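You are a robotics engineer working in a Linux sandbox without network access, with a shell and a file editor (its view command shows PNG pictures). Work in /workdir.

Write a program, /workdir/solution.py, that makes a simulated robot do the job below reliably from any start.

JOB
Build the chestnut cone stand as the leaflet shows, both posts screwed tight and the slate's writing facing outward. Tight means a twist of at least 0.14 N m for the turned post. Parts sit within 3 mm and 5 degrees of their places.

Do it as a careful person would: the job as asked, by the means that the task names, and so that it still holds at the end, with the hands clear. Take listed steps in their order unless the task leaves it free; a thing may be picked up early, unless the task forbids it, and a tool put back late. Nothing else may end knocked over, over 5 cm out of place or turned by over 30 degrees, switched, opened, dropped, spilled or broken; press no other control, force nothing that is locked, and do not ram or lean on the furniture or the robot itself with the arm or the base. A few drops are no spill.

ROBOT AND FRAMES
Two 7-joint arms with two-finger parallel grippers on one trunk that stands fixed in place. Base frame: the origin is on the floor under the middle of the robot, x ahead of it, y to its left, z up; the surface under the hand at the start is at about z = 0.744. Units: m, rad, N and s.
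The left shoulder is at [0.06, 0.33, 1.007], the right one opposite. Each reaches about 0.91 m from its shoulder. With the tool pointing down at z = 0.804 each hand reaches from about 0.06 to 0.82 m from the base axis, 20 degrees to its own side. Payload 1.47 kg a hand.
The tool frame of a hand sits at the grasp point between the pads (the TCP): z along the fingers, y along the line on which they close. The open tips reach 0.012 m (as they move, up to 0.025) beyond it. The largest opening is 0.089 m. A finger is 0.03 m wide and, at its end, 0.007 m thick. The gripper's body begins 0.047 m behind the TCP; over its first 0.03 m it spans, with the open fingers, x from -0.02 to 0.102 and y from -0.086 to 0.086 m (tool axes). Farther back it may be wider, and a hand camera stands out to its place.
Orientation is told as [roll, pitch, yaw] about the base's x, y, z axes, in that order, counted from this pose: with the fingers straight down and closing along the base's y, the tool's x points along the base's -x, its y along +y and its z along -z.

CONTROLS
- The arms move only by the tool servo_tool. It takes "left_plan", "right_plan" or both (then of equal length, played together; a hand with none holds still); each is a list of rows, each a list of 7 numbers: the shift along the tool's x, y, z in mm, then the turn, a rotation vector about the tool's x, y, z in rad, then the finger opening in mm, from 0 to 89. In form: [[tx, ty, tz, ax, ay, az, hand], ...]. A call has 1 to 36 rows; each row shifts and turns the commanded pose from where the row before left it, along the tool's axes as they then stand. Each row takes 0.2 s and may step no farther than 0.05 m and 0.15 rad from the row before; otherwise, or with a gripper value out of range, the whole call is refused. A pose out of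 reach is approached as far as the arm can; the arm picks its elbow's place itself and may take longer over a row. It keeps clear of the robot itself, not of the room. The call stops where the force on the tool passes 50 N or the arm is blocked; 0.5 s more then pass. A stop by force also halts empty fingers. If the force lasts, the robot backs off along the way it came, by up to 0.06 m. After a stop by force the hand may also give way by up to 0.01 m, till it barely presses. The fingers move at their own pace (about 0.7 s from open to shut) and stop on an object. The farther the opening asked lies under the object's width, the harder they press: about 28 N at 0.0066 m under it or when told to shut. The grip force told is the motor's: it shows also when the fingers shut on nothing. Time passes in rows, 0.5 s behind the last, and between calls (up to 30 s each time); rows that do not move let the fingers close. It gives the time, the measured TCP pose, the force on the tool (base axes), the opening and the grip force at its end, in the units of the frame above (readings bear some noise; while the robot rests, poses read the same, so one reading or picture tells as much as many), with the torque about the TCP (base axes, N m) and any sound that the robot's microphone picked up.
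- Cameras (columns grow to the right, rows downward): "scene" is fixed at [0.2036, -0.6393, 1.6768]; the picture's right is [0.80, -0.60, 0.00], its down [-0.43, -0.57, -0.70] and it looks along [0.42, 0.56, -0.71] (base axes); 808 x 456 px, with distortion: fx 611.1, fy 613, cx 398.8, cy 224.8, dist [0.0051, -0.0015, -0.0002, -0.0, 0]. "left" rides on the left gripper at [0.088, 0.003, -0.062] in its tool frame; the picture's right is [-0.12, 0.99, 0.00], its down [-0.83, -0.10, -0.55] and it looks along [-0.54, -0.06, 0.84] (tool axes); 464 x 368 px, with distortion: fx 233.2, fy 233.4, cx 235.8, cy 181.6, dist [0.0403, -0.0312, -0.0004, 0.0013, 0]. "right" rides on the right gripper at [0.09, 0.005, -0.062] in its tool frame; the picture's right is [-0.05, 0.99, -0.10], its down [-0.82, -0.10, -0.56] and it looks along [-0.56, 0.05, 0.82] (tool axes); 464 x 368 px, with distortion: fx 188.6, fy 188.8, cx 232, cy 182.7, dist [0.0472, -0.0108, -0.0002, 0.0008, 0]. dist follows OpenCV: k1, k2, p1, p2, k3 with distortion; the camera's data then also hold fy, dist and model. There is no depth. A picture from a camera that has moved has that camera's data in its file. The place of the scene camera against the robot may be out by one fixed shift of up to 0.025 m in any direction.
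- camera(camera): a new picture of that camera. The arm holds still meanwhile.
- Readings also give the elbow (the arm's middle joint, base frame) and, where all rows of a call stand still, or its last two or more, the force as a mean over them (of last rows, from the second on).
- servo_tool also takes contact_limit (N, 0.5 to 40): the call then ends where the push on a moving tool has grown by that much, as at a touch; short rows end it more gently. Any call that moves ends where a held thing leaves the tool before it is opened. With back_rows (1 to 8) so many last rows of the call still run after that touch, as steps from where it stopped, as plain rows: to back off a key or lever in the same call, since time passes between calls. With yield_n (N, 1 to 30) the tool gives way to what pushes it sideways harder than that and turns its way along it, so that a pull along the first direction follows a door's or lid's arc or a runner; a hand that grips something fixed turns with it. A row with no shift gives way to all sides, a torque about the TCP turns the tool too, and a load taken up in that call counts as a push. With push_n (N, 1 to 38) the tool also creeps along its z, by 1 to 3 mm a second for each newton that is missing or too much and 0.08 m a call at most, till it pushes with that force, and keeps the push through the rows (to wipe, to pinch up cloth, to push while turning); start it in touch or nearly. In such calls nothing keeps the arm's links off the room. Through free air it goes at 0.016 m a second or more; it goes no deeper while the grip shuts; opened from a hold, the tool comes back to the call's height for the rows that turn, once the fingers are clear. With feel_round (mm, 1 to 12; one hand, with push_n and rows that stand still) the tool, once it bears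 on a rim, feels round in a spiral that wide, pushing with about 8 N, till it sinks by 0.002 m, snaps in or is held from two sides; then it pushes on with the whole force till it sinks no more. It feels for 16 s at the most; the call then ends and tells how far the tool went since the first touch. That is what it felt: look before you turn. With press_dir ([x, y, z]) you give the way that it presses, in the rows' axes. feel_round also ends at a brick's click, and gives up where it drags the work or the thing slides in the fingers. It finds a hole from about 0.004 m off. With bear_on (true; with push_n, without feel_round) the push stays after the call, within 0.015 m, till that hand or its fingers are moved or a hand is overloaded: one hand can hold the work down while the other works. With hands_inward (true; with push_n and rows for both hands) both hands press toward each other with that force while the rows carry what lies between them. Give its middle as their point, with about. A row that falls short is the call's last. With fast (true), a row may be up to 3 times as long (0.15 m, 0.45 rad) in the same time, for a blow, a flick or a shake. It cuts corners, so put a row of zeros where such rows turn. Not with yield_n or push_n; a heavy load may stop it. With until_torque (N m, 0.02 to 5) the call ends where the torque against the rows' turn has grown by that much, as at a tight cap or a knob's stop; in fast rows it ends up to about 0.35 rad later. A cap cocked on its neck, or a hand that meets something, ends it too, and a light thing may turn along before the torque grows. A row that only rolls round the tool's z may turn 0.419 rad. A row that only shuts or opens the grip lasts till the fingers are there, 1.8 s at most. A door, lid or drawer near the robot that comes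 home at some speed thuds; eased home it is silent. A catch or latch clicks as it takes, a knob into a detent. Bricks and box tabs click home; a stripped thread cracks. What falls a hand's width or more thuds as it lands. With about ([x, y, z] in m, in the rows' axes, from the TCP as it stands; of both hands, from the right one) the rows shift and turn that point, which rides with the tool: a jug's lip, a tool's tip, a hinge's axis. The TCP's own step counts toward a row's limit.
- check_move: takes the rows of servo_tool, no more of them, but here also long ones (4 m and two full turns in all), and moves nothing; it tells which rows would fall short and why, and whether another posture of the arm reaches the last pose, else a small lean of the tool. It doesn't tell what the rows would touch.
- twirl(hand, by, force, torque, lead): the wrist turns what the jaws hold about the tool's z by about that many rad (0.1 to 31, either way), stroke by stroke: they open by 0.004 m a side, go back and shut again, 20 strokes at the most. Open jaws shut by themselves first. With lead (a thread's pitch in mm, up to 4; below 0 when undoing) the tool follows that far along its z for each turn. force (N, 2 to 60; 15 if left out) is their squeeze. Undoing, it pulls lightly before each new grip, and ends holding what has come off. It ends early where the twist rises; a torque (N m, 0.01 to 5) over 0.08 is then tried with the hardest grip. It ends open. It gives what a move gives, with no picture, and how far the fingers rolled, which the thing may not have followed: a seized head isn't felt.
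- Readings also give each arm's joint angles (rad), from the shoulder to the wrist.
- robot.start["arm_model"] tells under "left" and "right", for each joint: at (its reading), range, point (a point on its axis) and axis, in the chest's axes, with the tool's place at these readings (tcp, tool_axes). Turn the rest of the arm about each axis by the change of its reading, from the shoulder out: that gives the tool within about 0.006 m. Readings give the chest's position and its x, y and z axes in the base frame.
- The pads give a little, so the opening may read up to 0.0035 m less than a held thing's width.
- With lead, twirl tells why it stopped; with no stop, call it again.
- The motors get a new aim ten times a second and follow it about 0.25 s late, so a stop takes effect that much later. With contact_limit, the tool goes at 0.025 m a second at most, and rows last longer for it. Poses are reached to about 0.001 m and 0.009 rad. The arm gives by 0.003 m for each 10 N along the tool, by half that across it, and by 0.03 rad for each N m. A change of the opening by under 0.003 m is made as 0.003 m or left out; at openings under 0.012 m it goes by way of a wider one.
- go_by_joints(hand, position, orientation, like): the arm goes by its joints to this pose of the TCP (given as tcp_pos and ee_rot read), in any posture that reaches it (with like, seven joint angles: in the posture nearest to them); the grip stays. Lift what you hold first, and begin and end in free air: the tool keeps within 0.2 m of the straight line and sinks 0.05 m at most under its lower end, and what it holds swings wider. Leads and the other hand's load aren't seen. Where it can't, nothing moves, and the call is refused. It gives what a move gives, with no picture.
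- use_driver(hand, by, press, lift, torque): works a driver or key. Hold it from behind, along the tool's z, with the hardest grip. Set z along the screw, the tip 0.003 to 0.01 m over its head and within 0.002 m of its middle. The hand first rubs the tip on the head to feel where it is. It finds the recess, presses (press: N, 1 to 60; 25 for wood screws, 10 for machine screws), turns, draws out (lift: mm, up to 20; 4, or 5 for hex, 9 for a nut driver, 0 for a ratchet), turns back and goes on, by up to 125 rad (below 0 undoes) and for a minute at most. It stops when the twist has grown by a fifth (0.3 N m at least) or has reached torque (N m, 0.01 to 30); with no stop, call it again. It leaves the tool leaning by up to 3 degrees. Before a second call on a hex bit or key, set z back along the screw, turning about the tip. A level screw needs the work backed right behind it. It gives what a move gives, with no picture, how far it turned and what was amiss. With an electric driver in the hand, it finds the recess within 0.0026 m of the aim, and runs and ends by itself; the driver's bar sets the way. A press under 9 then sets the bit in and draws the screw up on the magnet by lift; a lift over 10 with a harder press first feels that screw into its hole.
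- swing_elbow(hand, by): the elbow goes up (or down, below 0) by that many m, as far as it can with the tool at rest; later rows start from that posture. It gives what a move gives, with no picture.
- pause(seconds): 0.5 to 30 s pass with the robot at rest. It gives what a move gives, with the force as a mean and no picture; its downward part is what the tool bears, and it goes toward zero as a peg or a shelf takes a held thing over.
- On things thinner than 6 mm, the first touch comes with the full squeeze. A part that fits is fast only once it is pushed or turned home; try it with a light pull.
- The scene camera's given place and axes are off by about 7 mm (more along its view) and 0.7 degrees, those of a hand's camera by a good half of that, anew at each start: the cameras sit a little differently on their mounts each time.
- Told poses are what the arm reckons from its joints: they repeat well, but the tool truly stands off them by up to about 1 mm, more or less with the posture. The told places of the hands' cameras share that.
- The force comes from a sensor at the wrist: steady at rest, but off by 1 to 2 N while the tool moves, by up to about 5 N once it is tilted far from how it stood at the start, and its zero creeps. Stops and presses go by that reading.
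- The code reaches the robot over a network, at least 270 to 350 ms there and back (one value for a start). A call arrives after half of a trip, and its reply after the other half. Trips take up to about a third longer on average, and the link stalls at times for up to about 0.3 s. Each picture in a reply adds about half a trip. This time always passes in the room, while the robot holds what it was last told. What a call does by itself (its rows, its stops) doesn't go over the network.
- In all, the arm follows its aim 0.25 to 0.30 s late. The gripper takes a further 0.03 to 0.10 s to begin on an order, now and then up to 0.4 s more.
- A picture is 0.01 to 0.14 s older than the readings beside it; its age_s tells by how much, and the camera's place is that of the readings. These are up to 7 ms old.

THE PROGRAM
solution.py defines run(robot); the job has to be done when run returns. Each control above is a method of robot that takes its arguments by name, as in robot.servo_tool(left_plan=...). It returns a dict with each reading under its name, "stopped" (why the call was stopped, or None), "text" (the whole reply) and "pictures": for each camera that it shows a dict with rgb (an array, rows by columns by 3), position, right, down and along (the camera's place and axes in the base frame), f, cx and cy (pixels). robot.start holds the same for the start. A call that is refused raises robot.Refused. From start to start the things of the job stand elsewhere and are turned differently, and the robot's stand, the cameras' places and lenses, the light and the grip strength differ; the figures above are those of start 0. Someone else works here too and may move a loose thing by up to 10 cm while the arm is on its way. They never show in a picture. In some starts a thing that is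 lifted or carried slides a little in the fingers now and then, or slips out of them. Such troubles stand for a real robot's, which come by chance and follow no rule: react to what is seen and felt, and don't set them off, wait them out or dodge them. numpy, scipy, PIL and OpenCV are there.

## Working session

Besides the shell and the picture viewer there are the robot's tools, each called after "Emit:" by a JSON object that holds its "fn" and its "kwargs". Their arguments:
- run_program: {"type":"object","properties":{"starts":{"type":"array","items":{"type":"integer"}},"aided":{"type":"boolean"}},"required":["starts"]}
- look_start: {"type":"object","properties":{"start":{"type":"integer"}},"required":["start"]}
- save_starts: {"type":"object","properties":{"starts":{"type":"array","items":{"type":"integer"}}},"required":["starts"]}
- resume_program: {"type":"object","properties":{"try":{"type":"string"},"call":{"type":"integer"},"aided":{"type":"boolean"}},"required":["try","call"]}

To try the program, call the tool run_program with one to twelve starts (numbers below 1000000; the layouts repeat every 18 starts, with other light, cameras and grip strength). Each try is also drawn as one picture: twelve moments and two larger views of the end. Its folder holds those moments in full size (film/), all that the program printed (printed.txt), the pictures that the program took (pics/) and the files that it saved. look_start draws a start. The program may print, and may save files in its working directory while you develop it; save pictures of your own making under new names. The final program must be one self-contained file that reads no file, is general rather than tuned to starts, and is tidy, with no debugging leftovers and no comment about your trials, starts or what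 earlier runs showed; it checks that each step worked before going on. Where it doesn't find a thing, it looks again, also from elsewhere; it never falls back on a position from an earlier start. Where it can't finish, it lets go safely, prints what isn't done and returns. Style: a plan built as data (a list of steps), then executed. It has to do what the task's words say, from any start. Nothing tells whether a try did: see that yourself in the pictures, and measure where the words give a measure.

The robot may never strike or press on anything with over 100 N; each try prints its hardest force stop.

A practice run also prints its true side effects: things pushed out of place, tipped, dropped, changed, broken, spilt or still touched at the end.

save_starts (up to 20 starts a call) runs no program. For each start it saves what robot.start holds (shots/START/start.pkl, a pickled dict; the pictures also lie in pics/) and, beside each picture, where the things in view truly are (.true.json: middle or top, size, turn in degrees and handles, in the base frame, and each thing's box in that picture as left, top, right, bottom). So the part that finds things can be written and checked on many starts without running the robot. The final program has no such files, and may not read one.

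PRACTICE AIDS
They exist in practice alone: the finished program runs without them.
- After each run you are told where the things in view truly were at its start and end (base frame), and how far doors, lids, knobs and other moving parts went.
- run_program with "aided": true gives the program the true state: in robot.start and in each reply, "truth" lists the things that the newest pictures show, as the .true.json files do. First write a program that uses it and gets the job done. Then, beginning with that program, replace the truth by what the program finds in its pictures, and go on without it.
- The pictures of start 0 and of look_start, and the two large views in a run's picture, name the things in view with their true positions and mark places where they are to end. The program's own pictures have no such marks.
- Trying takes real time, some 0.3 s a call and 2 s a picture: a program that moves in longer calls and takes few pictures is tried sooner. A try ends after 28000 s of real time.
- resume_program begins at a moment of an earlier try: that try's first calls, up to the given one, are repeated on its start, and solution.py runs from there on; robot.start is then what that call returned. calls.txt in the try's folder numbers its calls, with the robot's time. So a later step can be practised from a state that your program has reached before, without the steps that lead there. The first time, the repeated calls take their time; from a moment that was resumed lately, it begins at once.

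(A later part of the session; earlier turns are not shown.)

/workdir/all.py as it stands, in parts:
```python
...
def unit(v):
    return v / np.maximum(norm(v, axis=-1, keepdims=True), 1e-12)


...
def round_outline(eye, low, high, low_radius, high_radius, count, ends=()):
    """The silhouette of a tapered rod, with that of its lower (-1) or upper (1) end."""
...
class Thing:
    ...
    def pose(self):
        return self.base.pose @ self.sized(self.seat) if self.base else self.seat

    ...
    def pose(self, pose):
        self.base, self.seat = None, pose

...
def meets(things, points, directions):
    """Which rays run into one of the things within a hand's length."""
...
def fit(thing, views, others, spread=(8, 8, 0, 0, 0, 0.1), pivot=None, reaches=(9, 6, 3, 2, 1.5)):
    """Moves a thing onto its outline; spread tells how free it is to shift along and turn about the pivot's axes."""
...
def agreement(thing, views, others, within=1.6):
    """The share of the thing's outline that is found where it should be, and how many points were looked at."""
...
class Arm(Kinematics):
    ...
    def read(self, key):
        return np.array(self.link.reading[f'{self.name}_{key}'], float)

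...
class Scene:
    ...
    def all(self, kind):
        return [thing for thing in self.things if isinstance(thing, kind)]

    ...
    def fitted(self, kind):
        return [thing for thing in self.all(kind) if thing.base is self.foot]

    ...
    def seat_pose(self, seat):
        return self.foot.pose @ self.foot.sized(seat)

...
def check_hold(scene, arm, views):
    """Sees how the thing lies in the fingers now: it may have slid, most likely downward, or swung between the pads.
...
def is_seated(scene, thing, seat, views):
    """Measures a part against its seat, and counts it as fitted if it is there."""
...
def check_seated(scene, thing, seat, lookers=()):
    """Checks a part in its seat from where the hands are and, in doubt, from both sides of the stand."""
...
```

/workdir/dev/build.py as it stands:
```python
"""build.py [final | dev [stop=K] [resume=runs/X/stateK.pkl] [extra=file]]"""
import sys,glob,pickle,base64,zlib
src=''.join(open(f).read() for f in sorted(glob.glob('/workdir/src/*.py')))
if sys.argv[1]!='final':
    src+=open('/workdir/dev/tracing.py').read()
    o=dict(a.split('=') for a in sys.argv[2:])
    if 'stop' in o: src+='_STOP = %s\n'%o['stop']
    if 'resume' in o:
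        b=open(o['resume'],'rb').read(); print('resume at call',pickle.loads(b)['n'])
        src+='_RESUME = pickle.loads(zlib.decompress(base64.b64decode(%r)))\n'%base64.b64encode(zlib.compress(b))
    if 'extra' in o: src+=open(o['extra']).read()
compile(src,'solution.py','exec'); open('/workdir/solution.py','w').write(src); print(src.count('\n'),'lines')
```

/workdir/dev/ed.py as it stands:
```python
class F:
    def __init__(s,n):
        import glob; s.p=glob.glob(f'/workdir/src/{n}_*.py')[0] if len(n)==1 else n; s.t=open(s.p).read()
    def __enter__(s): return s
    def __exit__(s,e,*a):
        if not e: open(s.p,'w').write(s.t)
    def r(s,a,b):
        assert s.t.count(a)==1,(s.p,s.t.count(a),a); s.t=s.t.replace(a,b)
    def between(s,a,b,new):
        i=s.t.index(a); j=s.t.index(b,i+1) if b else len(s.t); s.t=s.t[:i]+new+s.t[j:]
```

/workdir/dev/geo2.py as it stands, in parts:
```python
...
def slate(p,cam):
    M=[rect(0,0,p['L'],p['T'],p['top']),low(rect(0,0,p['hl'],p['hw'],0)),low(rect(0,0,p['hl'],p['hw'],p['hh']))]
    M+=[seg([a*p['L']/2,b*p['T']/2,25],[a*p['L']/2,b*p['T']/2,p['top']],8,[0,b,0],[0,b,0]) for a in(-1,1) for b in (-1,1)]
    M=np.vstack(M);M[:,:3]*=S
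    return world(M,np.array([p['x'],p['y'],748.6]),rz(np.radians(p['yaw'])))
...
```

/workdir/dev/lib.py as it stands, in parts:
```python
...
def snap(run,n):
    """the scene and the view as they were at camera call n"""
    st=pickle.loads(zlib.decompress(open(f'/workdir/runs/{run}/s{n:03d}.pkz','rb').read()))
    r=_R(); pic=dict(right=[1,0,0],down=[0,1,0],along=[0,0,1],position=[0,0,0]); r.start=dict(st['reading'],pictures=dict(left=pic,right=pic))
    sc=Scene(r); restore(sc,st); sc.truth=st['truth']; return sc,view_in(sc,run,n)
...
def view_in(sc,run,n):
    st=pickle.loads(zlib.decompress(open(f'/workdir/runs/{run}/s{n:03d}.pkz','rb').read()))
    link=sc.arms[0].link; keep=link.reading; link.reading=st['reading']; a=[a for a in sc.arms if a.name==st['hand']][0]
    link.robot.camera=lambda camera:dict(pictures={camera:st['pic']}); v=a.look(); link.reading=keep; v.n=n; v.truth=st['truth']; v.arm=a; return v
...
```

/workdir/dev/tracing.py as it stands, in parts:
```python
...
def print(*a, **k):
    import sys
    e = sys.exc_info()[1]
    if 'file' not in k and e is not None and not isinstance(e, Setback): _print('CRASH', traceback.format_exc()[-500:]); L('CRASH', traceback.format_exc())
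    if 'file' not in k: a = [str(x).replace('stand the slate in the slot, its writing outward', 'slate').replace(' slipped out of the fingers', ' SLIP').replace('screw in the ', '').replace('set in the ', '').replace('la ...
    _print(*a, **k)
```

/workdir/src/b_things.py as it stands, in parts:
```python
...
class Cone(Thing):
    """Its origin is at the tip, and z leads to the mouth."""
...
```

```bash
cd /workdir && python3 - <<'EOF'
import cv2,numpy as np
ims=[cv2.resize(cv2.imread(f'runs/051_start101/v{n}.jpg'),None,fx=.8,fy=.8,interpolation=cv2.INTER_AREA) for n in (500,502,620,623)]
cv2.imwrite('/tmp/m.jpg',np.vstack([np.hstack(ims[:2]),np.hstack(ims[2:])]))
EOF
awk '$1>=481 && $1<=502' runs/051_start101/log.txt | grep "fit\|camera" | cut -c1-140; grep -A9 "scale" runs/051_start101/log.txt | head -12 | cut -c1-100; sed -n 215,302p src/c_vision.py
```

```text
 481 1282.5    camera left
 481 1282.5   fit foot@[702.9 -16.6 760.1] rpy[  0.    0.  -94.3] [481] share 0.96/66 moved [ 0.2 -0.1  0. ] 0.0° 
 486 1294.0    camera right
 488 1299.1    camera right
 493 1309.5    camera right
 495 1314.8    camera right
 495 1314.8   fit foot@[701.6 -15.4 760.1] rpy[  0.    0.  -94.5] [493, 495] share 0.75/108 moved [-1.2  1.2  0. ] 0.2° 
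 495 1314.8   fit cone@[712.3 -98.1 856.8] rpy[ -0.3  -1.4 -94.5] [493, 495] share 0.53/70 moved [ 1.6  1.4 -0. ] 1.5° 
 500 1324.9    camera right
 502 1329.5    camera right
 502 1329.5   fit foot@[701.2 -15.8 760.1] rpy[  0.    0.  -94.5] [500, 502] share 0.72/118 moved [-0.5 -0.4  0. ] 0.0° 
 502 1329.5   fit cone@[716.8 -18.4 856.9] rpy[ -0.2   0.3 -94.5] [500, 502] share 0.42/81 moved [ 0.1 -1.4  0.1] 0.3° 
  41   86.9 scale 1.040 table 735.2
          foot@[702.9 -44.8 760.1] rpy[  0.    0.  -93.4] 
          rail@[816.2 -80.8 741.4] rpy[  0.    0.  -94.9] 
          slate holder@[734.2 377.9 743.5] rpy[0. 0. 3.] 
          slate@[734.2 377.9 772.6] rpy[0. 0. 3.]* 
          cone@[729.3 304.7 754.4] rpy[-0.  80.2 -3.2] 
          cone@[722.7 214.6 754.4] rpy[  0.   80.2 -12. ] 
          cone@[ 706.9 -374.5  754.4] rpy[-0.  80.2 97.6] 
          post@[ 522.7 -129.6  747.9] rpy[180.   89.4 -47. ] 
          post@[607.3  44.5 747.9] rpy[ 180.    89.4 -101.5] 
--
 128  293.3  < Scene.relearn cpu 0.5 scale 1.040 table 735.2
        total = total + np.where(view.shows(points), inside - 0.7 * outside, 0.5).sum(1)
    return total


def darkest_pose(slate, start, views):
    """The pose round a start in which the slate covers the most dark and the least light, by a narrowing search."""
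    darks = [cv2.morphologyEx(view.tones[..., DARK], cv2.MORPH_CLOSE, np.ones((5, 5))) for view in views]
    spots, middle = slate.scale * grid(range(-60, 61, 12), [0], range(-25, 26, 10)), shift(*slate.scale * slate.middle)
    chance, poses = np.random.default_rng(0), np.array([start @ middle] * 20)
    for size in np.geomspace(1, 0.04, 12):
        poses = np.repeat(poses, 25, 0) @ nudge(chance.normal(0, size, (500, 6)) * [20, 20, 20, 0.8, 0.25, 0.25])
        points, cover = place(poses, spots), 0
        for view, dark in zip(views, darks):
            area = abs(unit(place(inv(poses), [view.eye])[:, 0])) @ [7 * 60, 130 * 60, 130 * 7]
            cover += area * (view.shows(points) * (sample(dark, view.project(points)[0]) - 0.6)).mean(1)
        poses = poses[np.argsort(-cover)[:20]]
    return poses[0] @ inv(middle)


def table_points(height):
    return np.stack(np.meshgrid(TABLE_X, TABLE_Y, height, indexing='ij'), -1)[:, :, 0]


def from_above(views, layers, height, masks=None):
    """Lays pictures on the level plane at this height; steep, near views count most. Gives sums and weights."""
    points, total, weights = table_points(height), 0, 0
    for i, (view, layer) in enumerate(zip(views, layers)):
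        pixels, length = view.project(points)[0], norm(view.eye - points, axis=-1)
        weight = view.shows(points) * ((view.eye[Z] - height) / length) ** 6 * (400 / length) ** 2
        weight = np.float32(weight * (sample(masks[i], pixels) if masks else 1))[..., None]
        total, weights = total + weight * np.atleast_3d(sample(layer, pixels)), weights + weight
    return total, weights


def table_extent(views, level):
    """For each y, the least and the greatest x at which the bare table top shows."""
    layers = [np.float32((view.warmth < 0.025) & (view.light > 0.3)) for view in views]
    total, weights = from_above(views, layers, level)
    labels = ndimage.label(ndimage.binary_opening((total > 0.5 * weights + 1e-4)[..., 0], np.ones((4, 4))))[0]
    bare = labels == 1 + np.bincount(labels.ravel(), minlength=2)[1:].argmax()
    limits = [np.where(bare, sign * TABLE_X[:, None], sign * 600).max(0) for sign in (-1, 1)]
    front, back = [ndimage.minimum_filter1d(ndimage.maximum_filter1d(limit, 41), 51) for limit in limits]
    return -front, back


def unexplained(view, known):
    """A mask of the picture without the known things."""
    mask = np.ones(view.light.shape, np.float32)
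    for thing in known:
        pixels, depth = view.project(place(thing.pose, view.outline(thing)[:, :3] * thing.scale))
        if len(depth) and depth.min() > 30 and thing.tone != STONE:
            cv2.fillConvexPoly(mask, cv2.convexHull(np.int32(pixels)), 0)
    return cv2.erode(mask, np.ones((5, 5)))


def guesses(thing, rest, level, views, known, room, count=4):
    """Yields the likeliest poses of a thing that rests on a level, as pairs of score and pose."""
    probes, pad = thing.probes(rest), 60
    masks, maps = [unexplained(view, known) for view in views], {}
    for height in set(probes[:, Z]):
        total, weights = from_above(views, [view.tones for view in views], level + height * thing.scale, masks)
        tones = (total + 0.3 * 0.002) / (weights + 0.002)
        maps[height] = [np.pad(tones[..., tone], pad) for tone in (WARM, DARK, STONE, YELLOW)]
    spots, yaws = table_points(level + 12), circle(90 if np.ptp(probes[:, X]) > 60 else 1)
    overhang = -25 if thing.tone == DARK else 30  # the robot's base is as dark as the slate
    taken = (room.inside(spots, overhang) < 0) | (gap(known, spots[:, :, None], 0) < -8)
    scores, (rows, columns) = np.repeat(-np.float32(taken)[None], len(yaws), 0), taken.shape
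    for yaw, score in zip(yaws, scores):
        cells = np.round(place(turn(Z, yaw), probes[:, :3] * thing.scale) / CELL).astype(int) + pad
        for (i, j, _), (_, _, height, tone, weight) in zip(cells, probes.tolist()):
            score += weight * maps[height][int(tone)][i:i + rows, j:j + columns]
    for _ in range(count):
        k, i, j = np.unravel_index(scores.argmax(), scores.shape)
        yield scores[k, i, j], shift(TABLE_X[i], TABLE_Y[j], level) @ turn(Z, yaws[k]) @ thing.sized(rest)
        scores[np.hypot(wrap(yaws - yaws[k])[:, None, None] / 0.8, norm(spots - spots[i, j], axis=-1) / 80) < 1] = -1


def calibrate(foot, views, others):
    """Fits the foot's pose and scale together with the cameras' seats on their hands."""
    cameras = list({view.camera: None for view in views})
    pose, scale, seats = foot.pose, foot.scale, [camera.correction for camera in cameras]

    def update(numbers):
        foot.pose, foot.scale = shift(*numbers[:3]) @ pose @ turn(Z, numbers[3]), scale + numbers[4]
        for camera, seat, twist in zip(cameras, seats, numbers[5:].reshape(-1, 6)):
            camera.correction = seat @ nudge(twist)
    spread = np.array([20, 20, 20, 0.1, 0.1] + [6, 6, 6, 0.012, 0.012, 0.012] * len(cameras))
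    adjust(update, spread, [foot], views, others, (12, 9, 6, 4, 2, 1.5, 1.5), slack=0)
```

View /tmp/m.jpg

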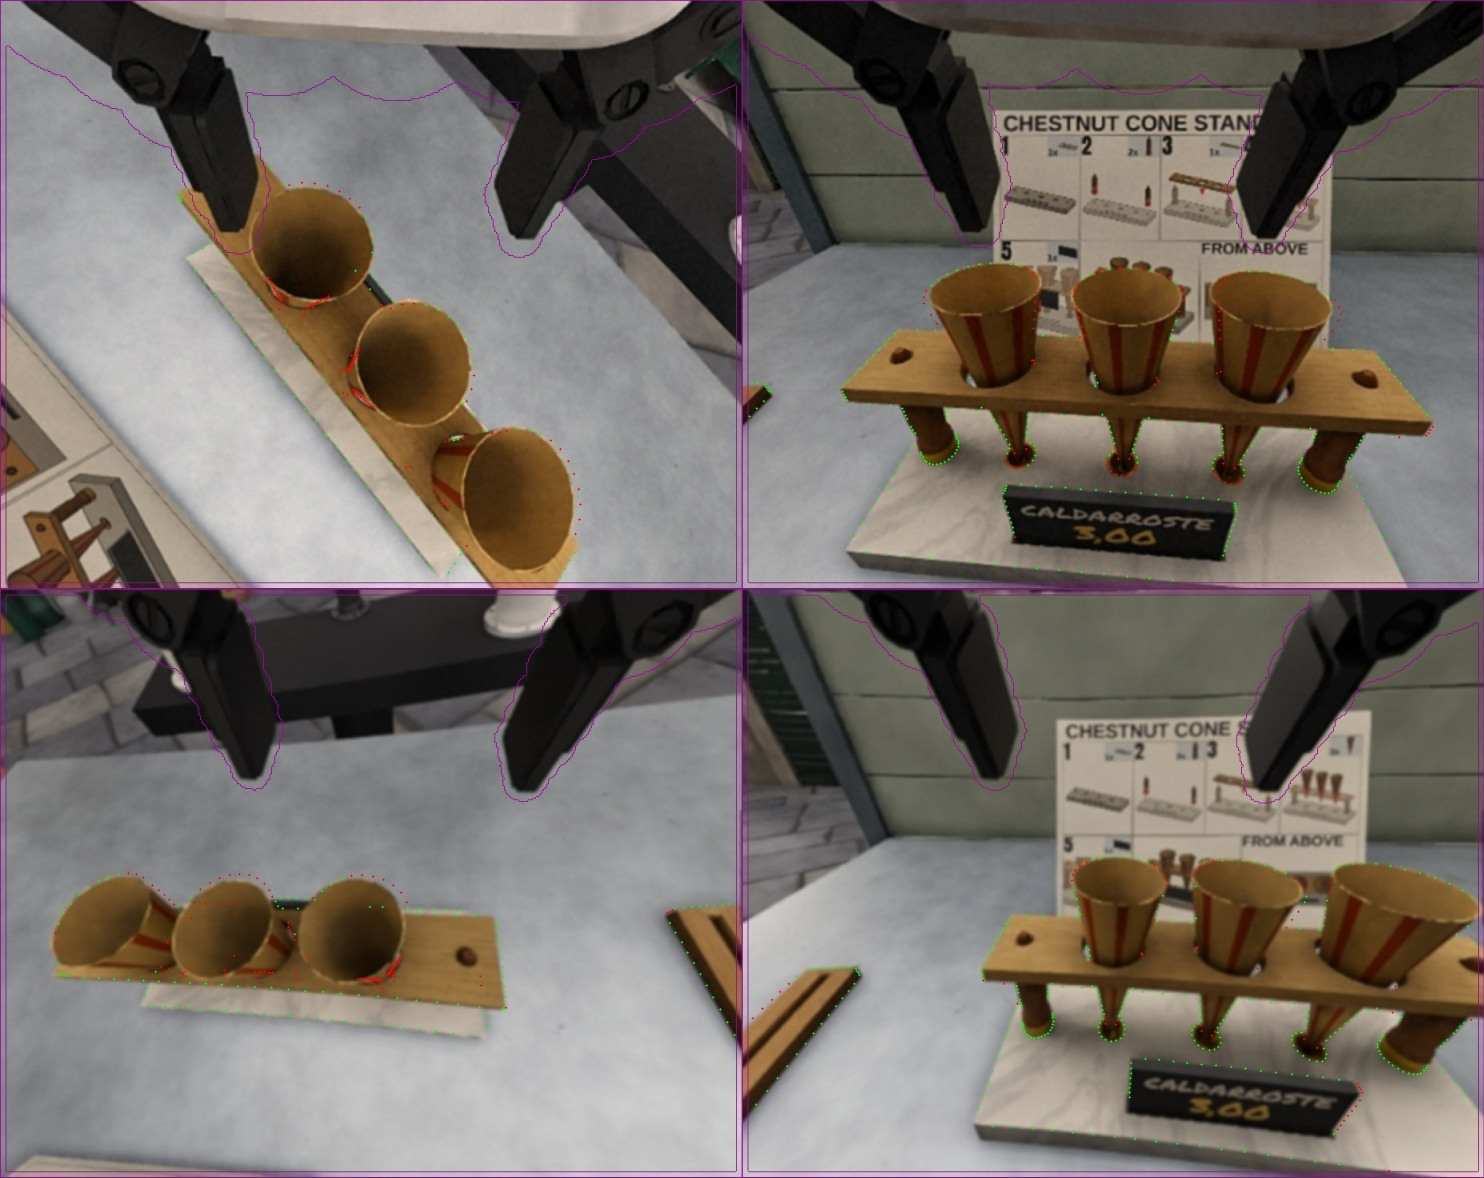

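```bash
cd /workdir && sed -n 1,62p src/b_things.py; sed -n '/^class Rail/,/^class Cone/p' src/b_things.py
cat > dev/t55.py <<'EOF'
exec(open('/workdir/dev/lib.py').read())
import os
runs=sorted(glob.glob('/workdir/runs/03[468]_*')+glob.glob('/workdir/runs/049_*')+glob.glob('/workdir/runs/051_*'))
old=Cone.outline
def make(c):
    def outline(self,eye):
        rows=old(self,eye)
        return rows[abs((unit(eye-rows[:,:3])*unit(rows[:,3:6])).sum(1))<c]
    return outline
for run in runs[int(sys.argv[1])::2]:
    name=os.path.basename(run); lines=open(run+'/log.txt').read().split('\n')
    k=[i for i,l in enumerate(lines) if 'STEP 9 ' in l]
    if not k: continue
    ns=[int(l.split()[0]) for l in lines[k[0]:] if ' camera ' in l][:2]
    for pair in [ns]+([[493,495],[500,502],[620,623]] if name=='051_start101' else []):
        out=[]
        for c in (2,0.95,0.9):
            Cone.outline=make(c)
            sc,v=snap(name,pair[1]); views=[view_in(sc,name,pair[0]),v]; a=[];b=[]
            for cone in sc.fitted(Cone): a.append(agreement(cone,views,sc.things,3))
            for cone in sc.fitted(Cone):
                seat=cone.seat; goal=cone.pose; cone.pose=goal; b.append(fit(cone,views,sc.things,cone.play_in_seat,goal)[0]); cone.base,cone.seat=sc.foot,seat
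            out.append('%.2f/%d %.2f'%(*min(a),min(b)))
        r=agreement(sc.all(Rail)[0],views,sc.things,3); s=agreement(sc.all(Slate)[0],views,sc.things,3)
        print(name[4:],' | '.join(out),' rail %.2f slate %.2f/%d'%(r[0],*s),flush=True)
EOF
cd dev; export OMP_NUM_THREADS=1; (python3 t55.py 0 > /tmp/a.txt 2>&1 &  python3 t55.py 1 > /tmp/b.txt 2>&1; wait); cat /tmp/a.txt /tmp/b.txt
```

```text
# ---------------------------------------------------------------- shapes and outlines

WARM, DARK, STONE, YELLOW = range(4)  # tones: wood, paper or brass; slate or shadow; marble; brass


def box_distance(points, length, width, height):
    beyond = abs(points - [0, 0, height / 2]) - np.array([length, width, height]) / 2
    return norm(np.maximum(beyond, 0), axis=-1) + np.minimum(beyond.max(-1), 0)


def round_distance(points, low, high, low_radius, high_radius):
    radius = np.interp(points[..., Z], [low, high], [low_radius, high_radius])
    side = np.hypot(points[..., X], points[..., Y]) - radius
    end = abs(points[..., Z] - (low + high) / 2) - (high - low) / 2
    return np.hypot(np.maximum(side, 0), np.maximum(end, 0)) + np.minimum(np.maximum(side, end), 0)


def edge(points, tangents, outward, tone, shown):
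    """Outline rows: a point, the edge's direction, the way out of the thing, its tone, and whether it shows."""
    rows = np.zeros((len(points), 11))
    rows[:, :3], rows[:, 3:6], rows[:, 6:9], rows[:, 9], rows[:, 10] = points, tangents, outward, tone, shown
    return rows


def box_outline(eye, sizes, tone, origin=(0, 0, 0), top_face=False):
    """The silhouette of a box that stands on its origin, or else the rim of its top."""
    half, rows = np.array(sizes) / 2, []
    for along, a, b in product((X, Y, Z), (-1, 1), (-1, 1)):
        first, second = a * np.eye(3)[(along + 1) % 3], b * np.eye(3)[(along + 2) % 3]
        count = max(4, int(sizes[along] ** 0.55))
        points = origin + half * (UP + first + second + np.outer(np.linspace(-1, 1, count + 2)[1:-1], np.eye(3)[along]))
        shown = (first + second)[Z] > 0 if top_face else ((eye - points) @ first) * ((eye - points) @ second) < 0
        rows.append(edge(points, np.eye(3)[along], first + second, tone, shown))
    return np.vstack(rows)


def ring_outline(centre, radius, count, side=1):
    """A level circle that is warm inside (side 1) or outside (side -1)."""
    out = spin(Z, circle(count))[:, :, X]
    return edge(centre + radius * out, np.cross(UP, out), side * out, WARM, True)


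def round_outline(eye, low, high, low_radius, high_radius, count, ends=()):
    """The silhouette of a tapered rod, with that of its lower (-1) or upper (1) end."""
    slope, rows = (high_radius - low_radius) / (high - low), []
    height = np.linspace(low, high, count + 2)[1:-1]
    radius = low_radius + slope * (height - low)
    spread = np.arccos(np.clip((low_radius + slope * (eye[Z] - low)) / max(np.hypot(*eye[:2]), 1e-6), -1, 1))
    for side in (-1, 1):
        out = spin(Z, np.arctan2(eye[Y], eye[X]) + side * spread)[:, X]
        rows.append(edge(np.outer(radius, out) + np.outer(height, UP), UP + slope * out, out, WARM, 0 < spread < pi))
    for end in ends:
        ring = ring_outline(UP * high, high_radius, 28) if end > 0 else ring_outline(UP * low, low_radius, 28)
        sight, wall = eye - ring[:, :3], ring[:, 6:9] - slope * UP
        ring[:, 10] = (sight * wall).sum(1) * sight[:, Z] * end < 0
        ring[:, 6:9] = wall + end * UP
        rows.append(ring)
    return np.vstack(rows)


class Rail(Thing):
    name = 'rail'
    press = 10.0
    middle = np.array([0, 0, 6.0])
    seats = [shift(0, 15, 109)]
    play_in_hand = (1.5, 0.7, 2, 0.01, 0.02, 0.005)
    play_in_seat = (1.5, 1.5, 3, 0.03, 0.03, 0.03)
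    balls = grid(np.linspace(-158, 158, 15), [-22, 22], [6], [9])

    def solid(self, p):
        hole = np.hypot(p[..., X] - 80 * np.clip(np.round(p[..., X] / 80), -1, 1), p[..., Y])
        return np.maximum(box_distance(p, 330, 58, 12), 22.7 - hole)

    def outline(self, eye):
        rows = [box_outline(eye, (330, 58, 12), WARM)]
        for x, face in product((-80, 0, 80), (-1, 1)):
            ring = ring_outline([x, 0, 6 + 6 * face], 22.7, 16, -1)
            sight = eye - ring[:, :3]
            through = ring[:, :3] - sight * (12 * face / sight[:, [Z]])
            ring[:, 10] = np.hypot(through[:, X] - x, through[:, Y]) < 22.7
            rows.append(ring)
        return np.vstack(rows)


class Cone(Thing):
start50 0.79/71 0.78 | 0.79/71 0.78 | 0.79/71 0.78  rail 0.89 slate 0.95/38
start52 0.75/90 0.71 | 0.75/90 0.71 | 0.75/90 0.71  rail 0.90 slate 0.95/38
start54 0.76/86 0.75 | 0.76/86 0.75 | 0.76/86 0.75  rail 0.84 slate 0.95/35
start56 0.66/81 0.71 | 0.66/81 0.71 | 0.66/81 0.71  rail 0.70 slate 0.93/25
start58 0.73/86 0.69 | 0.73/86 0.69 | 0.73/86 0.69  rail 0.84 slate 0.95/38
start60 0.75/81 0.67 | 0.75/81 0.67 | 0.75/81 0.67  rail 0.84 slate 0.93/38
start62 0.71/83 0.75 | 0.71/83 0.75 | 0.71/83 0.75  rail 0.83 slate 0.94/30
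start64 0.74/86 0.77 | 0.74/86 0.77 | 0.74/86 0.77  rail 0.86 slate 0.95/38
start66 0.55/76 0.72 | 0.55/76 0.72 | 0.55/76 0.72  rail 0.91 slate 0.93/27
start68 0.59/86 0.82 | 0.59/86 0.82 | 0.59/86 0.81  rail 0.89 slate 0.95/38
start70 0.72/88 0.73 | 0.72/88 0.73 | 0.72/88 0.73  rail 0.93 slate 0.95/38
start72 0.72/78 0.70 | 0.72/78 0.70 | 0.74/74 0.70  rail 0.85 slate 0.93/39
start74 0.81/84 0.82 | 0.81/84 0.82 | 0.81/84 0.82  rail 0.80 slate 0.95/38
start76 0.74/87 0.79 | 0.74/87 0.79 | 0.74/87 0.79  rail 0.88 slate 0.94/30
start78 0.78/86 0.76 | 0.78/86 0.76 | 0.78/86 0.76  rail 0.89 slate 0.95/38
start80 0.72/81 0.80 | 0.72/81 0.80 | 0.72/81 0.80  rail 0.89 slate 0.95/38
start82 0.75/79 0.84 | 0.75/79 0.84 | 0.76/78 0.84  rail 0.89 slate 0.94/29
start84 0.76/86 0.80 | 0.76/86 0.80 | 0.76/86 0.80  rail 0.94 slate 0.95/38
start91 0.65/90 0.79 | 0.65/90 0.79 | 0.65/90 0.79  rail 0.94 slate 0.95/38
start97 0.48/91 0.70 | 0.61/59 0.74 | 0.61/59 0.77  rail 0.91 slate 0.96/49
start88 0.56/83 0.60 | 0.56/83 0.60 | 0.56/83 0.60  rail 0.61 slate 0.95/38
start51 0.77/88 0.82 | 0.77/88 0.82 | 0.77/88 0.82  rail 0.87 slate 0.95/38
start53 0.55/84 0.79 | 0.55/84 0.79 | 0.55/84 0.79  rail 0.89 slate 0.93/27
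start55 0.71/88 0.83 | 0.71/88 0.83 | 0.71/88 0.83  rail 0.94 slate 0.95/38
start57 0.49/85 0.72 | 0.49/85 0.72 | 0.49/85 0.72  rail 0.80 slate 0.84/30
start61 0.46/88 0.71 | 0.68/58 0.71 | 0.68/58 0.75  rail 0.88 slate 0.96/49
start63 0.67/83 0.79 | 0.67/83 0.79 | 0.67/83 0.79  rail 0.88 slate 0.92/36
start65 0.38/90 0.67 | 0.45/58 0.76 | 0.45/58 0.76  rail 0.85 slate 0.93/44
start67 0.68/88 0.77 | 0.68/88 0.77 | 0.68/88 0.77  rail 0.88 slate 0.95/38
start69 0.55/86 0.84 | 0.55/86 0.84 | 0.55/86 0.84  rail 0.83 slate 0.94/32
start71 0.64/85 0.75 | 0.64/85 0.75 | 0.64/85 0.75  rail 0.88 slate 0.94/32
start73 0.46/77 0.76 | 0.46/77 0.76 | 0.46/77 0.76  rail 0.92 slate 0.95/38
start75 0.45/78 0.77 | 0.45/78 0.77 | 0.47/70 0.84  rail 0.91 slate 0.94/31
start77 0.75/74 0.79 | 0.75/74 0.79 | 0.81/68 0.86  rail 0.94 slate 0.95/38
start79 0.69/70 0.71 | 0.69/70 0.71 | 0.69/70 0.71  rail 0.70 slate 0.34/36
start81 0.74/84 0.73 | 0.74/84 0.73 | 0.74/84 0.73  rail 0.85 slate 0.95/38
start83 0.26/95 0.48 | 0.44/55 0.64 | 0.44/55 0.64  rail 0.81 slate 0.94/47
start86 0.54/70 0.79 | 0.54/70 0.79 | 0.54/70 0.79  rail 0.86 slate 0.95/35
start94 0.70/88 0.78 | 0.70/88 0.78 | 0.70/88 0.78  rail 0.87 slate 0.95/38
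start101 0.42/77 0.43 | 0.58/55 0.62 | 0.58/55 0.62  rail 0.83 slate 0.91/42
start101 0.34/86 0.48 | 0.50/58 0.59 | 0.50/58 0.68  rail 0.84 slate 0.95/37
start101 0.41/86 0.43 | 0.55/65 0.59 | 0.55/65 0.59  rail 0.85 slate 0.95/42
start101 0.31/94 0.44 | 0.51/65 0.60 | 0.52/56 0.61  rail 0.78 slate 0.71/39
```

```bash
cd /workdir && python3 - <<'EOF'
import cv2,numpy as np
ims=[cv2.resize(cv2.imread(f'runs/051_start101/v{n}.jpg'),None,fx=.7,fy=.7,interpolation=cv2.INTER_AREA) for n in (536,537)]
cv2.imwrite('/tmp/m.jpg',np.hstack(ims))
EOF
awk '$1>=526 && $1<=552' runs/051_start101/log.txt | grep "servo\|SETB\| > " | cut -c1-140
```

```text
 527 1377.2    servo r 2 -> [658.  -19.6 898.9] w66.4 g0.1 F[-0.9 -1.5 -0.2] T[ 0.06 -0.09  0.18] 
 528 1380.9    servo r 14{'contact_limit': 5} -> [711.5 -18.9 889.4] w66.4 g0.1 F[-0.8 -1.6 -0.2] T[ 0.07 -0.08  0.2 ] 
 529 1382.2    servo r 1 -> [711.3 -18.6 889.7] w57.6 g0.2 F[-0.8 -1.5 -0.1] T[ 0.06 -0.07  0.21] 
 530 1383.3    servo r 1 -> [711.2 -18.6 889.9] w56.1 g5.7 F[-0.9 -1.6  0. ] T[ 0.06 -0.07  0.19] 
 531 1384.7    servo r 1 -> [711.3 -18.6 889.9] w55.7 g15.1 F[-0.9 -1.8  2.3] T[ 0.05 -0.08  0.2 ] 
 532 1389.0    servo r 17 -> [ 711.2  -20.2 1023.9] w55.7 g13.8 F[-0.5 -1.7 -0.4] T[ 0.07 -0.09  0.21] 
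 532 1389.0  > bring
 533 1390.4    servo r 2 -> [ 710.9  -17.2 1030. ] w55.7 g14.4 F[-0.8 -1.6 -0.5] T[ 0.07 -0.12  0.2 ] 
 537 1396.2  > check_hold
 537 1396.2  > free_hands
 537 1396.2  > put_back
 537 1396.2  > put_down
 537 1396.2  > bring
 540 1405.3    servo r 2 -> [ 710.6  -19.8 1024.4] w55.7 g14.0 F[-1.  -1.6 -0.7] T[ 0.05 -0.14  0.2 ] 
 544 1411.3  > check_hold
 545 1414.8    servo r 2 -> [ 711.4  -19.5 1025. ] w55.7 g14.2 F[-0.7 -1.7 -0.3] T[ 0.06 -0.09  0.21] 
 546 1419.3    servo r 18{'contact_limit': 3.0} -> [710.8 -19.  953.6] w55.7 g14.0 F[-0.8 -1.7 -0.2] T[ 0.06 -0.08  0.22] 
 547 1423.9    servo r 18{'contact_limit': 3.0} -> [711.  -18.8 889.8] w55.2 g13.2 F[-0.7 -1.3  0.1] T[ 0.13 -0.05  0.25] stopped in row 18 
 547 1423.9  > let_go
 548 1425.2    servo r 1 -> [711.1 -19.  889.9] w65.1 g0.1 F[-0.8 -1.9  0.1] T[ 0.07 -0.05  0.24] 
 549 1427.3    servo r 6 -> [656.4 -20.  899.6] w65.1 g0.1 F[-0.6 -1.8 -0.3] T[ 0.07 -0.1   0.23] 
```

View /tmp/m.jpg

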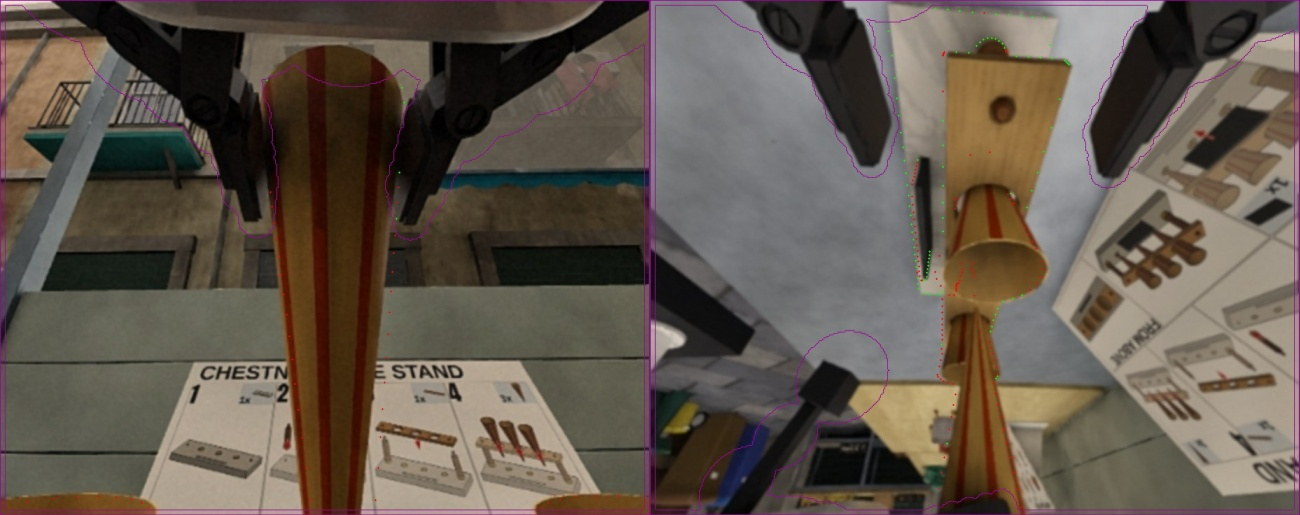

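```bash
cd /workdir/dev && cat > /tmp/e4.py <<'EOF'
from ed import F
with F('b') as f:
    f.r('''        return round_outline(eye, 0, 160, 2.4, 29.7, 24, [1])
''','''        """Sides that are seen nearly end-on are left out: they vanish behind the rim."""
        rows = round_outline(eye, 0, 160, 2.4, 29.7, 24, [1])
        return rows[abs((unit(eye - rows[:, :3]) * unit(rows[:, 3:6])).sum(1)) < 0.93]
''')
with F('g') as f:
    f.r('''        share, count = agreement(thing, views, scene.things, 3)
        if count > 20 and share < 0.5:
            check_seated(scene, thing, thing.seat)
''','''        seat, (share, count) = thing.seat, agreement(thing, views, scene.things, 3)
        if count > 20 and share < 0.5 and not is_seated(scene, thing, seat, views):
            check_seated(scene, thing, seat)
''')
EOF
PYTHONPATH=. python3 /tmp/e4.py
cat > t56.py <<'EOF'
# replays every cone check (held, confirm, seated) of the traced runs with the old and the new outline
exec(open('/workdir/dev/lib.py').read())
import os
runs=sorted(glob.glob('/workdir/runs/03[68]_*')+glob.glob('/workdir/runs/049_*')+glob.glob('/workdir/runs/051_*'))
new=Cone.outline; old=lambda self,eye: round_outline(eye, 0, 160, 2.4, 29.7, 24, [1])
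H=[];S=[]
for run in runs[int(sys.argv[1])::2]:
    name=os.path.basename(run); lines=open(run+'/log.txt').read().split('\n')
    for i,l in enumerate(lines):
        if ('< check_hold' in l or 'SEATED cone' in l) and 'fit cone' in lines[i-1]:
            ns=eval(re.search(r'(\[[\d, ]+\]) share',lines[i-1]).group(1)); res=[]
            for o in (old,new):
                Cone.outline=o; sc,v=snap(name,ns[-1]); views=[view_in(sc,name,n) for n in ns]
                if 'check_hold' in l:
                    arm=next(a for a in sc.arms if a.held); ok=check_hold(sc,arm,views); res.append((ok,arm.held.pose[:3,3]))
                else:
                    c=np.array(re.search(r'@\[(.*?)\]',lines[i-1]).group(1).split(),float)
                    cone=min(sc.all(Cone),key=lambda t:norm(t.centre-c)); seat=min(Cone.seats,key=lambda s:norm(sc.seat_pose(s)[:2,3]-c[:2]))
                    res.append((is_seated(sc,cone,seat,views),np.zeros(3)))
            d=norm(res[0][1]-res[1][1]); (H if 'check_hold' in l else S).append(d)
            if res[0][0]!=res[1][0] or d>0.8 or not res[1][0]: print(name,ns,l[12:28],res[0][0],'->',res[1][0],'tip %.1f'%d,flush=True)
print(len(H),'holds',len(S),'seats')
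EOF
export OMP_NUM_THREADS=1; (python3 t56.py 0 > /tmp/a.txt 2>&1 &  python3 t56.py 1 > /tmp/b.txt 2>&1; wait); cat /tmp/a.txt /tmp/b.txt
```

```text
036_start64 [237, 238]  < check_hold cp True -> True tip 4.8
036_start64 [245, 246]  < check_hold cp True -> True tip 2.5
036_start64 [312, 313]  SEATED cone Fal False -> False tip 0.0
036_start66 [203, 204]  < check_hold cp True -> True tip 0.9
036_start68 [288, 289]  < check_hold cp True -> True tip 1.5
038_start74 [305, 306]  < check_hold cp True -> True tip 3.7
038_start74 [336, 337]  < check_hold cp True -> True tip 2.4
038_start80 [219, 220]  < check_hold cp True -> True tip 0.9
038_start84 [202, 203]  < check_hold cp True -> True tip 0.9
038_start84 [278, 279]  < check_hold cp True -> True tip 1.1
038_start84 [306, 307]  < check_hold cp True -> True tip 1.1
049_start97 [222, 223]  < check_hold cp True -> True tip 0.8
049_start97 [286, 287]  < check_hold cp True -> True tip 6.7
051_start88 [200, 201]  < check_hold cp True -> True tip 0.9
051_start88 [237, 238]  SEATED cone Fal False -> False tip 0.0
051_start88 [275, 276]  SEATED cone Fal False -> False tip 0.0
48 holds 49 seats
036_start63 [230, 231]  < check_hold cp True -> True tip 1.9
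036_start63 [287, 288]  < check_hold cp True -> True tip 1.6
036_start65 [253, 254]  < check_hold cp True -> True tip 8.9
036_start69 [204, 205]  < check_hold cp True -> True tip 1.1
036_start69 [232, 233]  < check_hold cp True -> True tip 1.0
038_start75 [280, 281]  < check_hold cp True -> True tip 0.9
038_start77 [255, 256]  < check_hold cp True -> True tip 1.5
038_start79 [208, 209]  < check_hold cp True -> True tip 0.9
038_start81 [208, 209]  < check_hold cp True -> True tip 1.5
038_start81 [236, 237]  < check_hold cp True -> True tip 2.4
051_start101 [381, 382]  < check_hold cp True -> True tip 7.2
051_start101 [500, 502]  SEATED cone Fal False -> True tip 0.0
051_start101 [519, 521]  SEATED cone Fal False -> True tip 0.0
051_start101 [536, 537]  < check_hold cp False -> False tip 0.0
051_start101 [543, 544]  < check_hold cp False -> False tip 0.0
051_start101 [570, 572]  SEATED cone Fal False -> True tip 0.0
051_start101 [620, 623]  SEATED cone Fal False -> True tip 0.0
051_start101 [640, 643]  SEATED cone Fal False -> True tip 0.0
47 holds 55 seats
```

```bash
cd /workdir/dev && cat > /tmp/e5.py <<'EOF'
from ed import F
with F('b') as f:
    f.r('''        """Sides that are seen nearly end-on are left out: they vanish behind the rim."""
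        rows = round_outline(eye, 0, 160, 2.4, 29.7, 24, [1])
        return rows[abs((unit(eye - rows[:, :3]) * unit(rows[:, 3:6])).sum(1)) < 0.93]
''','''        return round_outline(eye, 0, 160, 2.4, 29.7, 24, [1])
''')
    f.r('''    press = 3.0  # N''','''    fringe = 0.5  # how far a line of sight to its outline has to pass from other things
    press = 3.0  # N''')
    f.r('''    soft = True
''','''    soft = True
    fringe = 4.0  # no edge shows through the narrow gap between a cone and the rail
''')
with F('c') as f:
    f.r("keep &= ~meets(others, points, sight)","keep &= ~meets(others, points, sight, thing.fringe)")
    f.r("points, -sight)","points, -sight, thing.fringe)")
    f.r('''def meets(things, points, directions):
    """Which rays run into one of the things within a hand's length."""''','''def meets(things, points, directions, margin):
    """Which rays come within the margin of one of the things, over a hand's length."""''')
    f.r("free < 0.5 + 0.01 * length","free < margin + 0.01 * length")
with F('g') as f:
    f.r("spots, sight)","spots, sight, slate.fringe)")
EOF
PYTHONPATH=. python3 /tmp/e5.py
sed -i 's/^new=Cone.outline.*/old,new=0.5,4.0/; s/Cone.outline=o;/Cone.fringe=o;/' t56.py
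sed -i 's/for c in (2,0.95,0.9):/for c in (0.5,3,4):/; s/Cone.outline=make(c)/Cone.fringe=c/' t55.py
export OMP_NUM_THREADS=1; (python3 t56.py 0 > /tmp/a.txt 2>&1 &  python3 t56.py 1 > /tmp/b.txt 2>&1; wait); cat /tmp/a.txt /tmp/b.txt;  (python3 t55.py 0 > /tmp/a.txt 2>&1 &  python3 t55.py 1 > /tmp/b.txt 2>&1; wait); cat /tmp/a.txt /tmp/b.txt | sort -k9 -n | head -14 | cut -c1-56; grep -h "101\|t83\|t65" /tmp/[ab].txt | cut -c1-56
```

```text
036_start64 [312, 313]  SEATED cone Fal False -> False tip 0.0
051_start88 [237, 238]  SEATED cone Fal False -> False tip 0.0
051_start88 [275, 276]  SEATED cone Fal False -> False tip 0.0
48 holds 49 seats
051_start101 [500, 502]  SEATED cone Fal False -> True tip 0.0
051_start101 [519, 521]  SEATED cone Fal False -> True tip 0.0
051_start101 [536, 537]  < check_hold cp False -> False tip 0.0
051_start101 [543, 544]  < check_hold cp False -> False tip 0.0
051_start101 [570, 572]  SEATED cone Fal False -> True tip 0.0
051_start101 [620, 623]  SEATED cone Fal False -> True tip 0.0
051_start101 [640, 643]  SEATED cone Fal False -> True tip 0.0
47 holds 55 seats
start101 0.31/94 0.44 | 0.54/48 0.56 | 0.53/47 0.58  rai
start101 0.41/86 0.43 | 0.60/48 0.55 | 0.59/47 0.58  rai
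start101 0.42/77 0.43 | 0.59/49 0.52 | 0.60/48 0.58  rai
start83 0.26/95 0.48 | 0.44/48 0.65 | 0.44/46 0.62  rail
start101 0.34/86 0.48 | 0.54/50 0.59 | 0.53/49 0.63  rai
start88 0.56/83 0.60 | 0.57/75 0.67 | 0.57/73 0.67  rail
start72 0.72/78 0.70 | 0.72/70 0.69 | 0.72/70 0.69  rail
start56 0.66/81 0.71 | 0.66/68 0.75 | 0.65/67 0.72  rail
start57 0.49/85 0.72 | 0.53/70 0.75 | 0.53/70 0.72  rail
start58 0.73/86 0.69 | 0.77/71 0.73 | 0.77/71 0.72  rail
start60 0.75/81 0.67 | 0.75/62 0.73 | 0.75/61 0.72  rail
start81 0.74/84 0.73 | 0.75/73 0.73 | 0.75/71 0.72  rail
start70 0.72/88 0.73 | 0.75/73 0.73 | 0.74/72 0.73  rail
start64 0.74/86 0.77 | 0.78/71 0.74 | 0.78/70 0.74  rail
start65 0.38/90 0.67 | 0.49/49 0.74 | 0.50/48 0.76  rail
start83 0.26/95 0.48 | 0.44/48 0.65 | 0.44/46 0.62  rail
start101 0.42/77 0.43 | 0.59/49 0.52 | 0.60/48 0.58  rai
start101 0.34/86 0.48 | 0.54/50 0.59 | 0.53/49 0.63  rai
start101 0.41/86 0.43 | 0.60/48 0.55 | 0.59/47 0.58  rai
start101 0.31/94 0.44 | 0.54/48 0.56 | 0.53/47 0.58  rai
```

```bash
cd /workdir && awk 'length>120' src/*.py; python3 dev/build.py final && mkdir -p bak/v10 && cp src/*.py bak/v10/
```

```text
2330 lines
```

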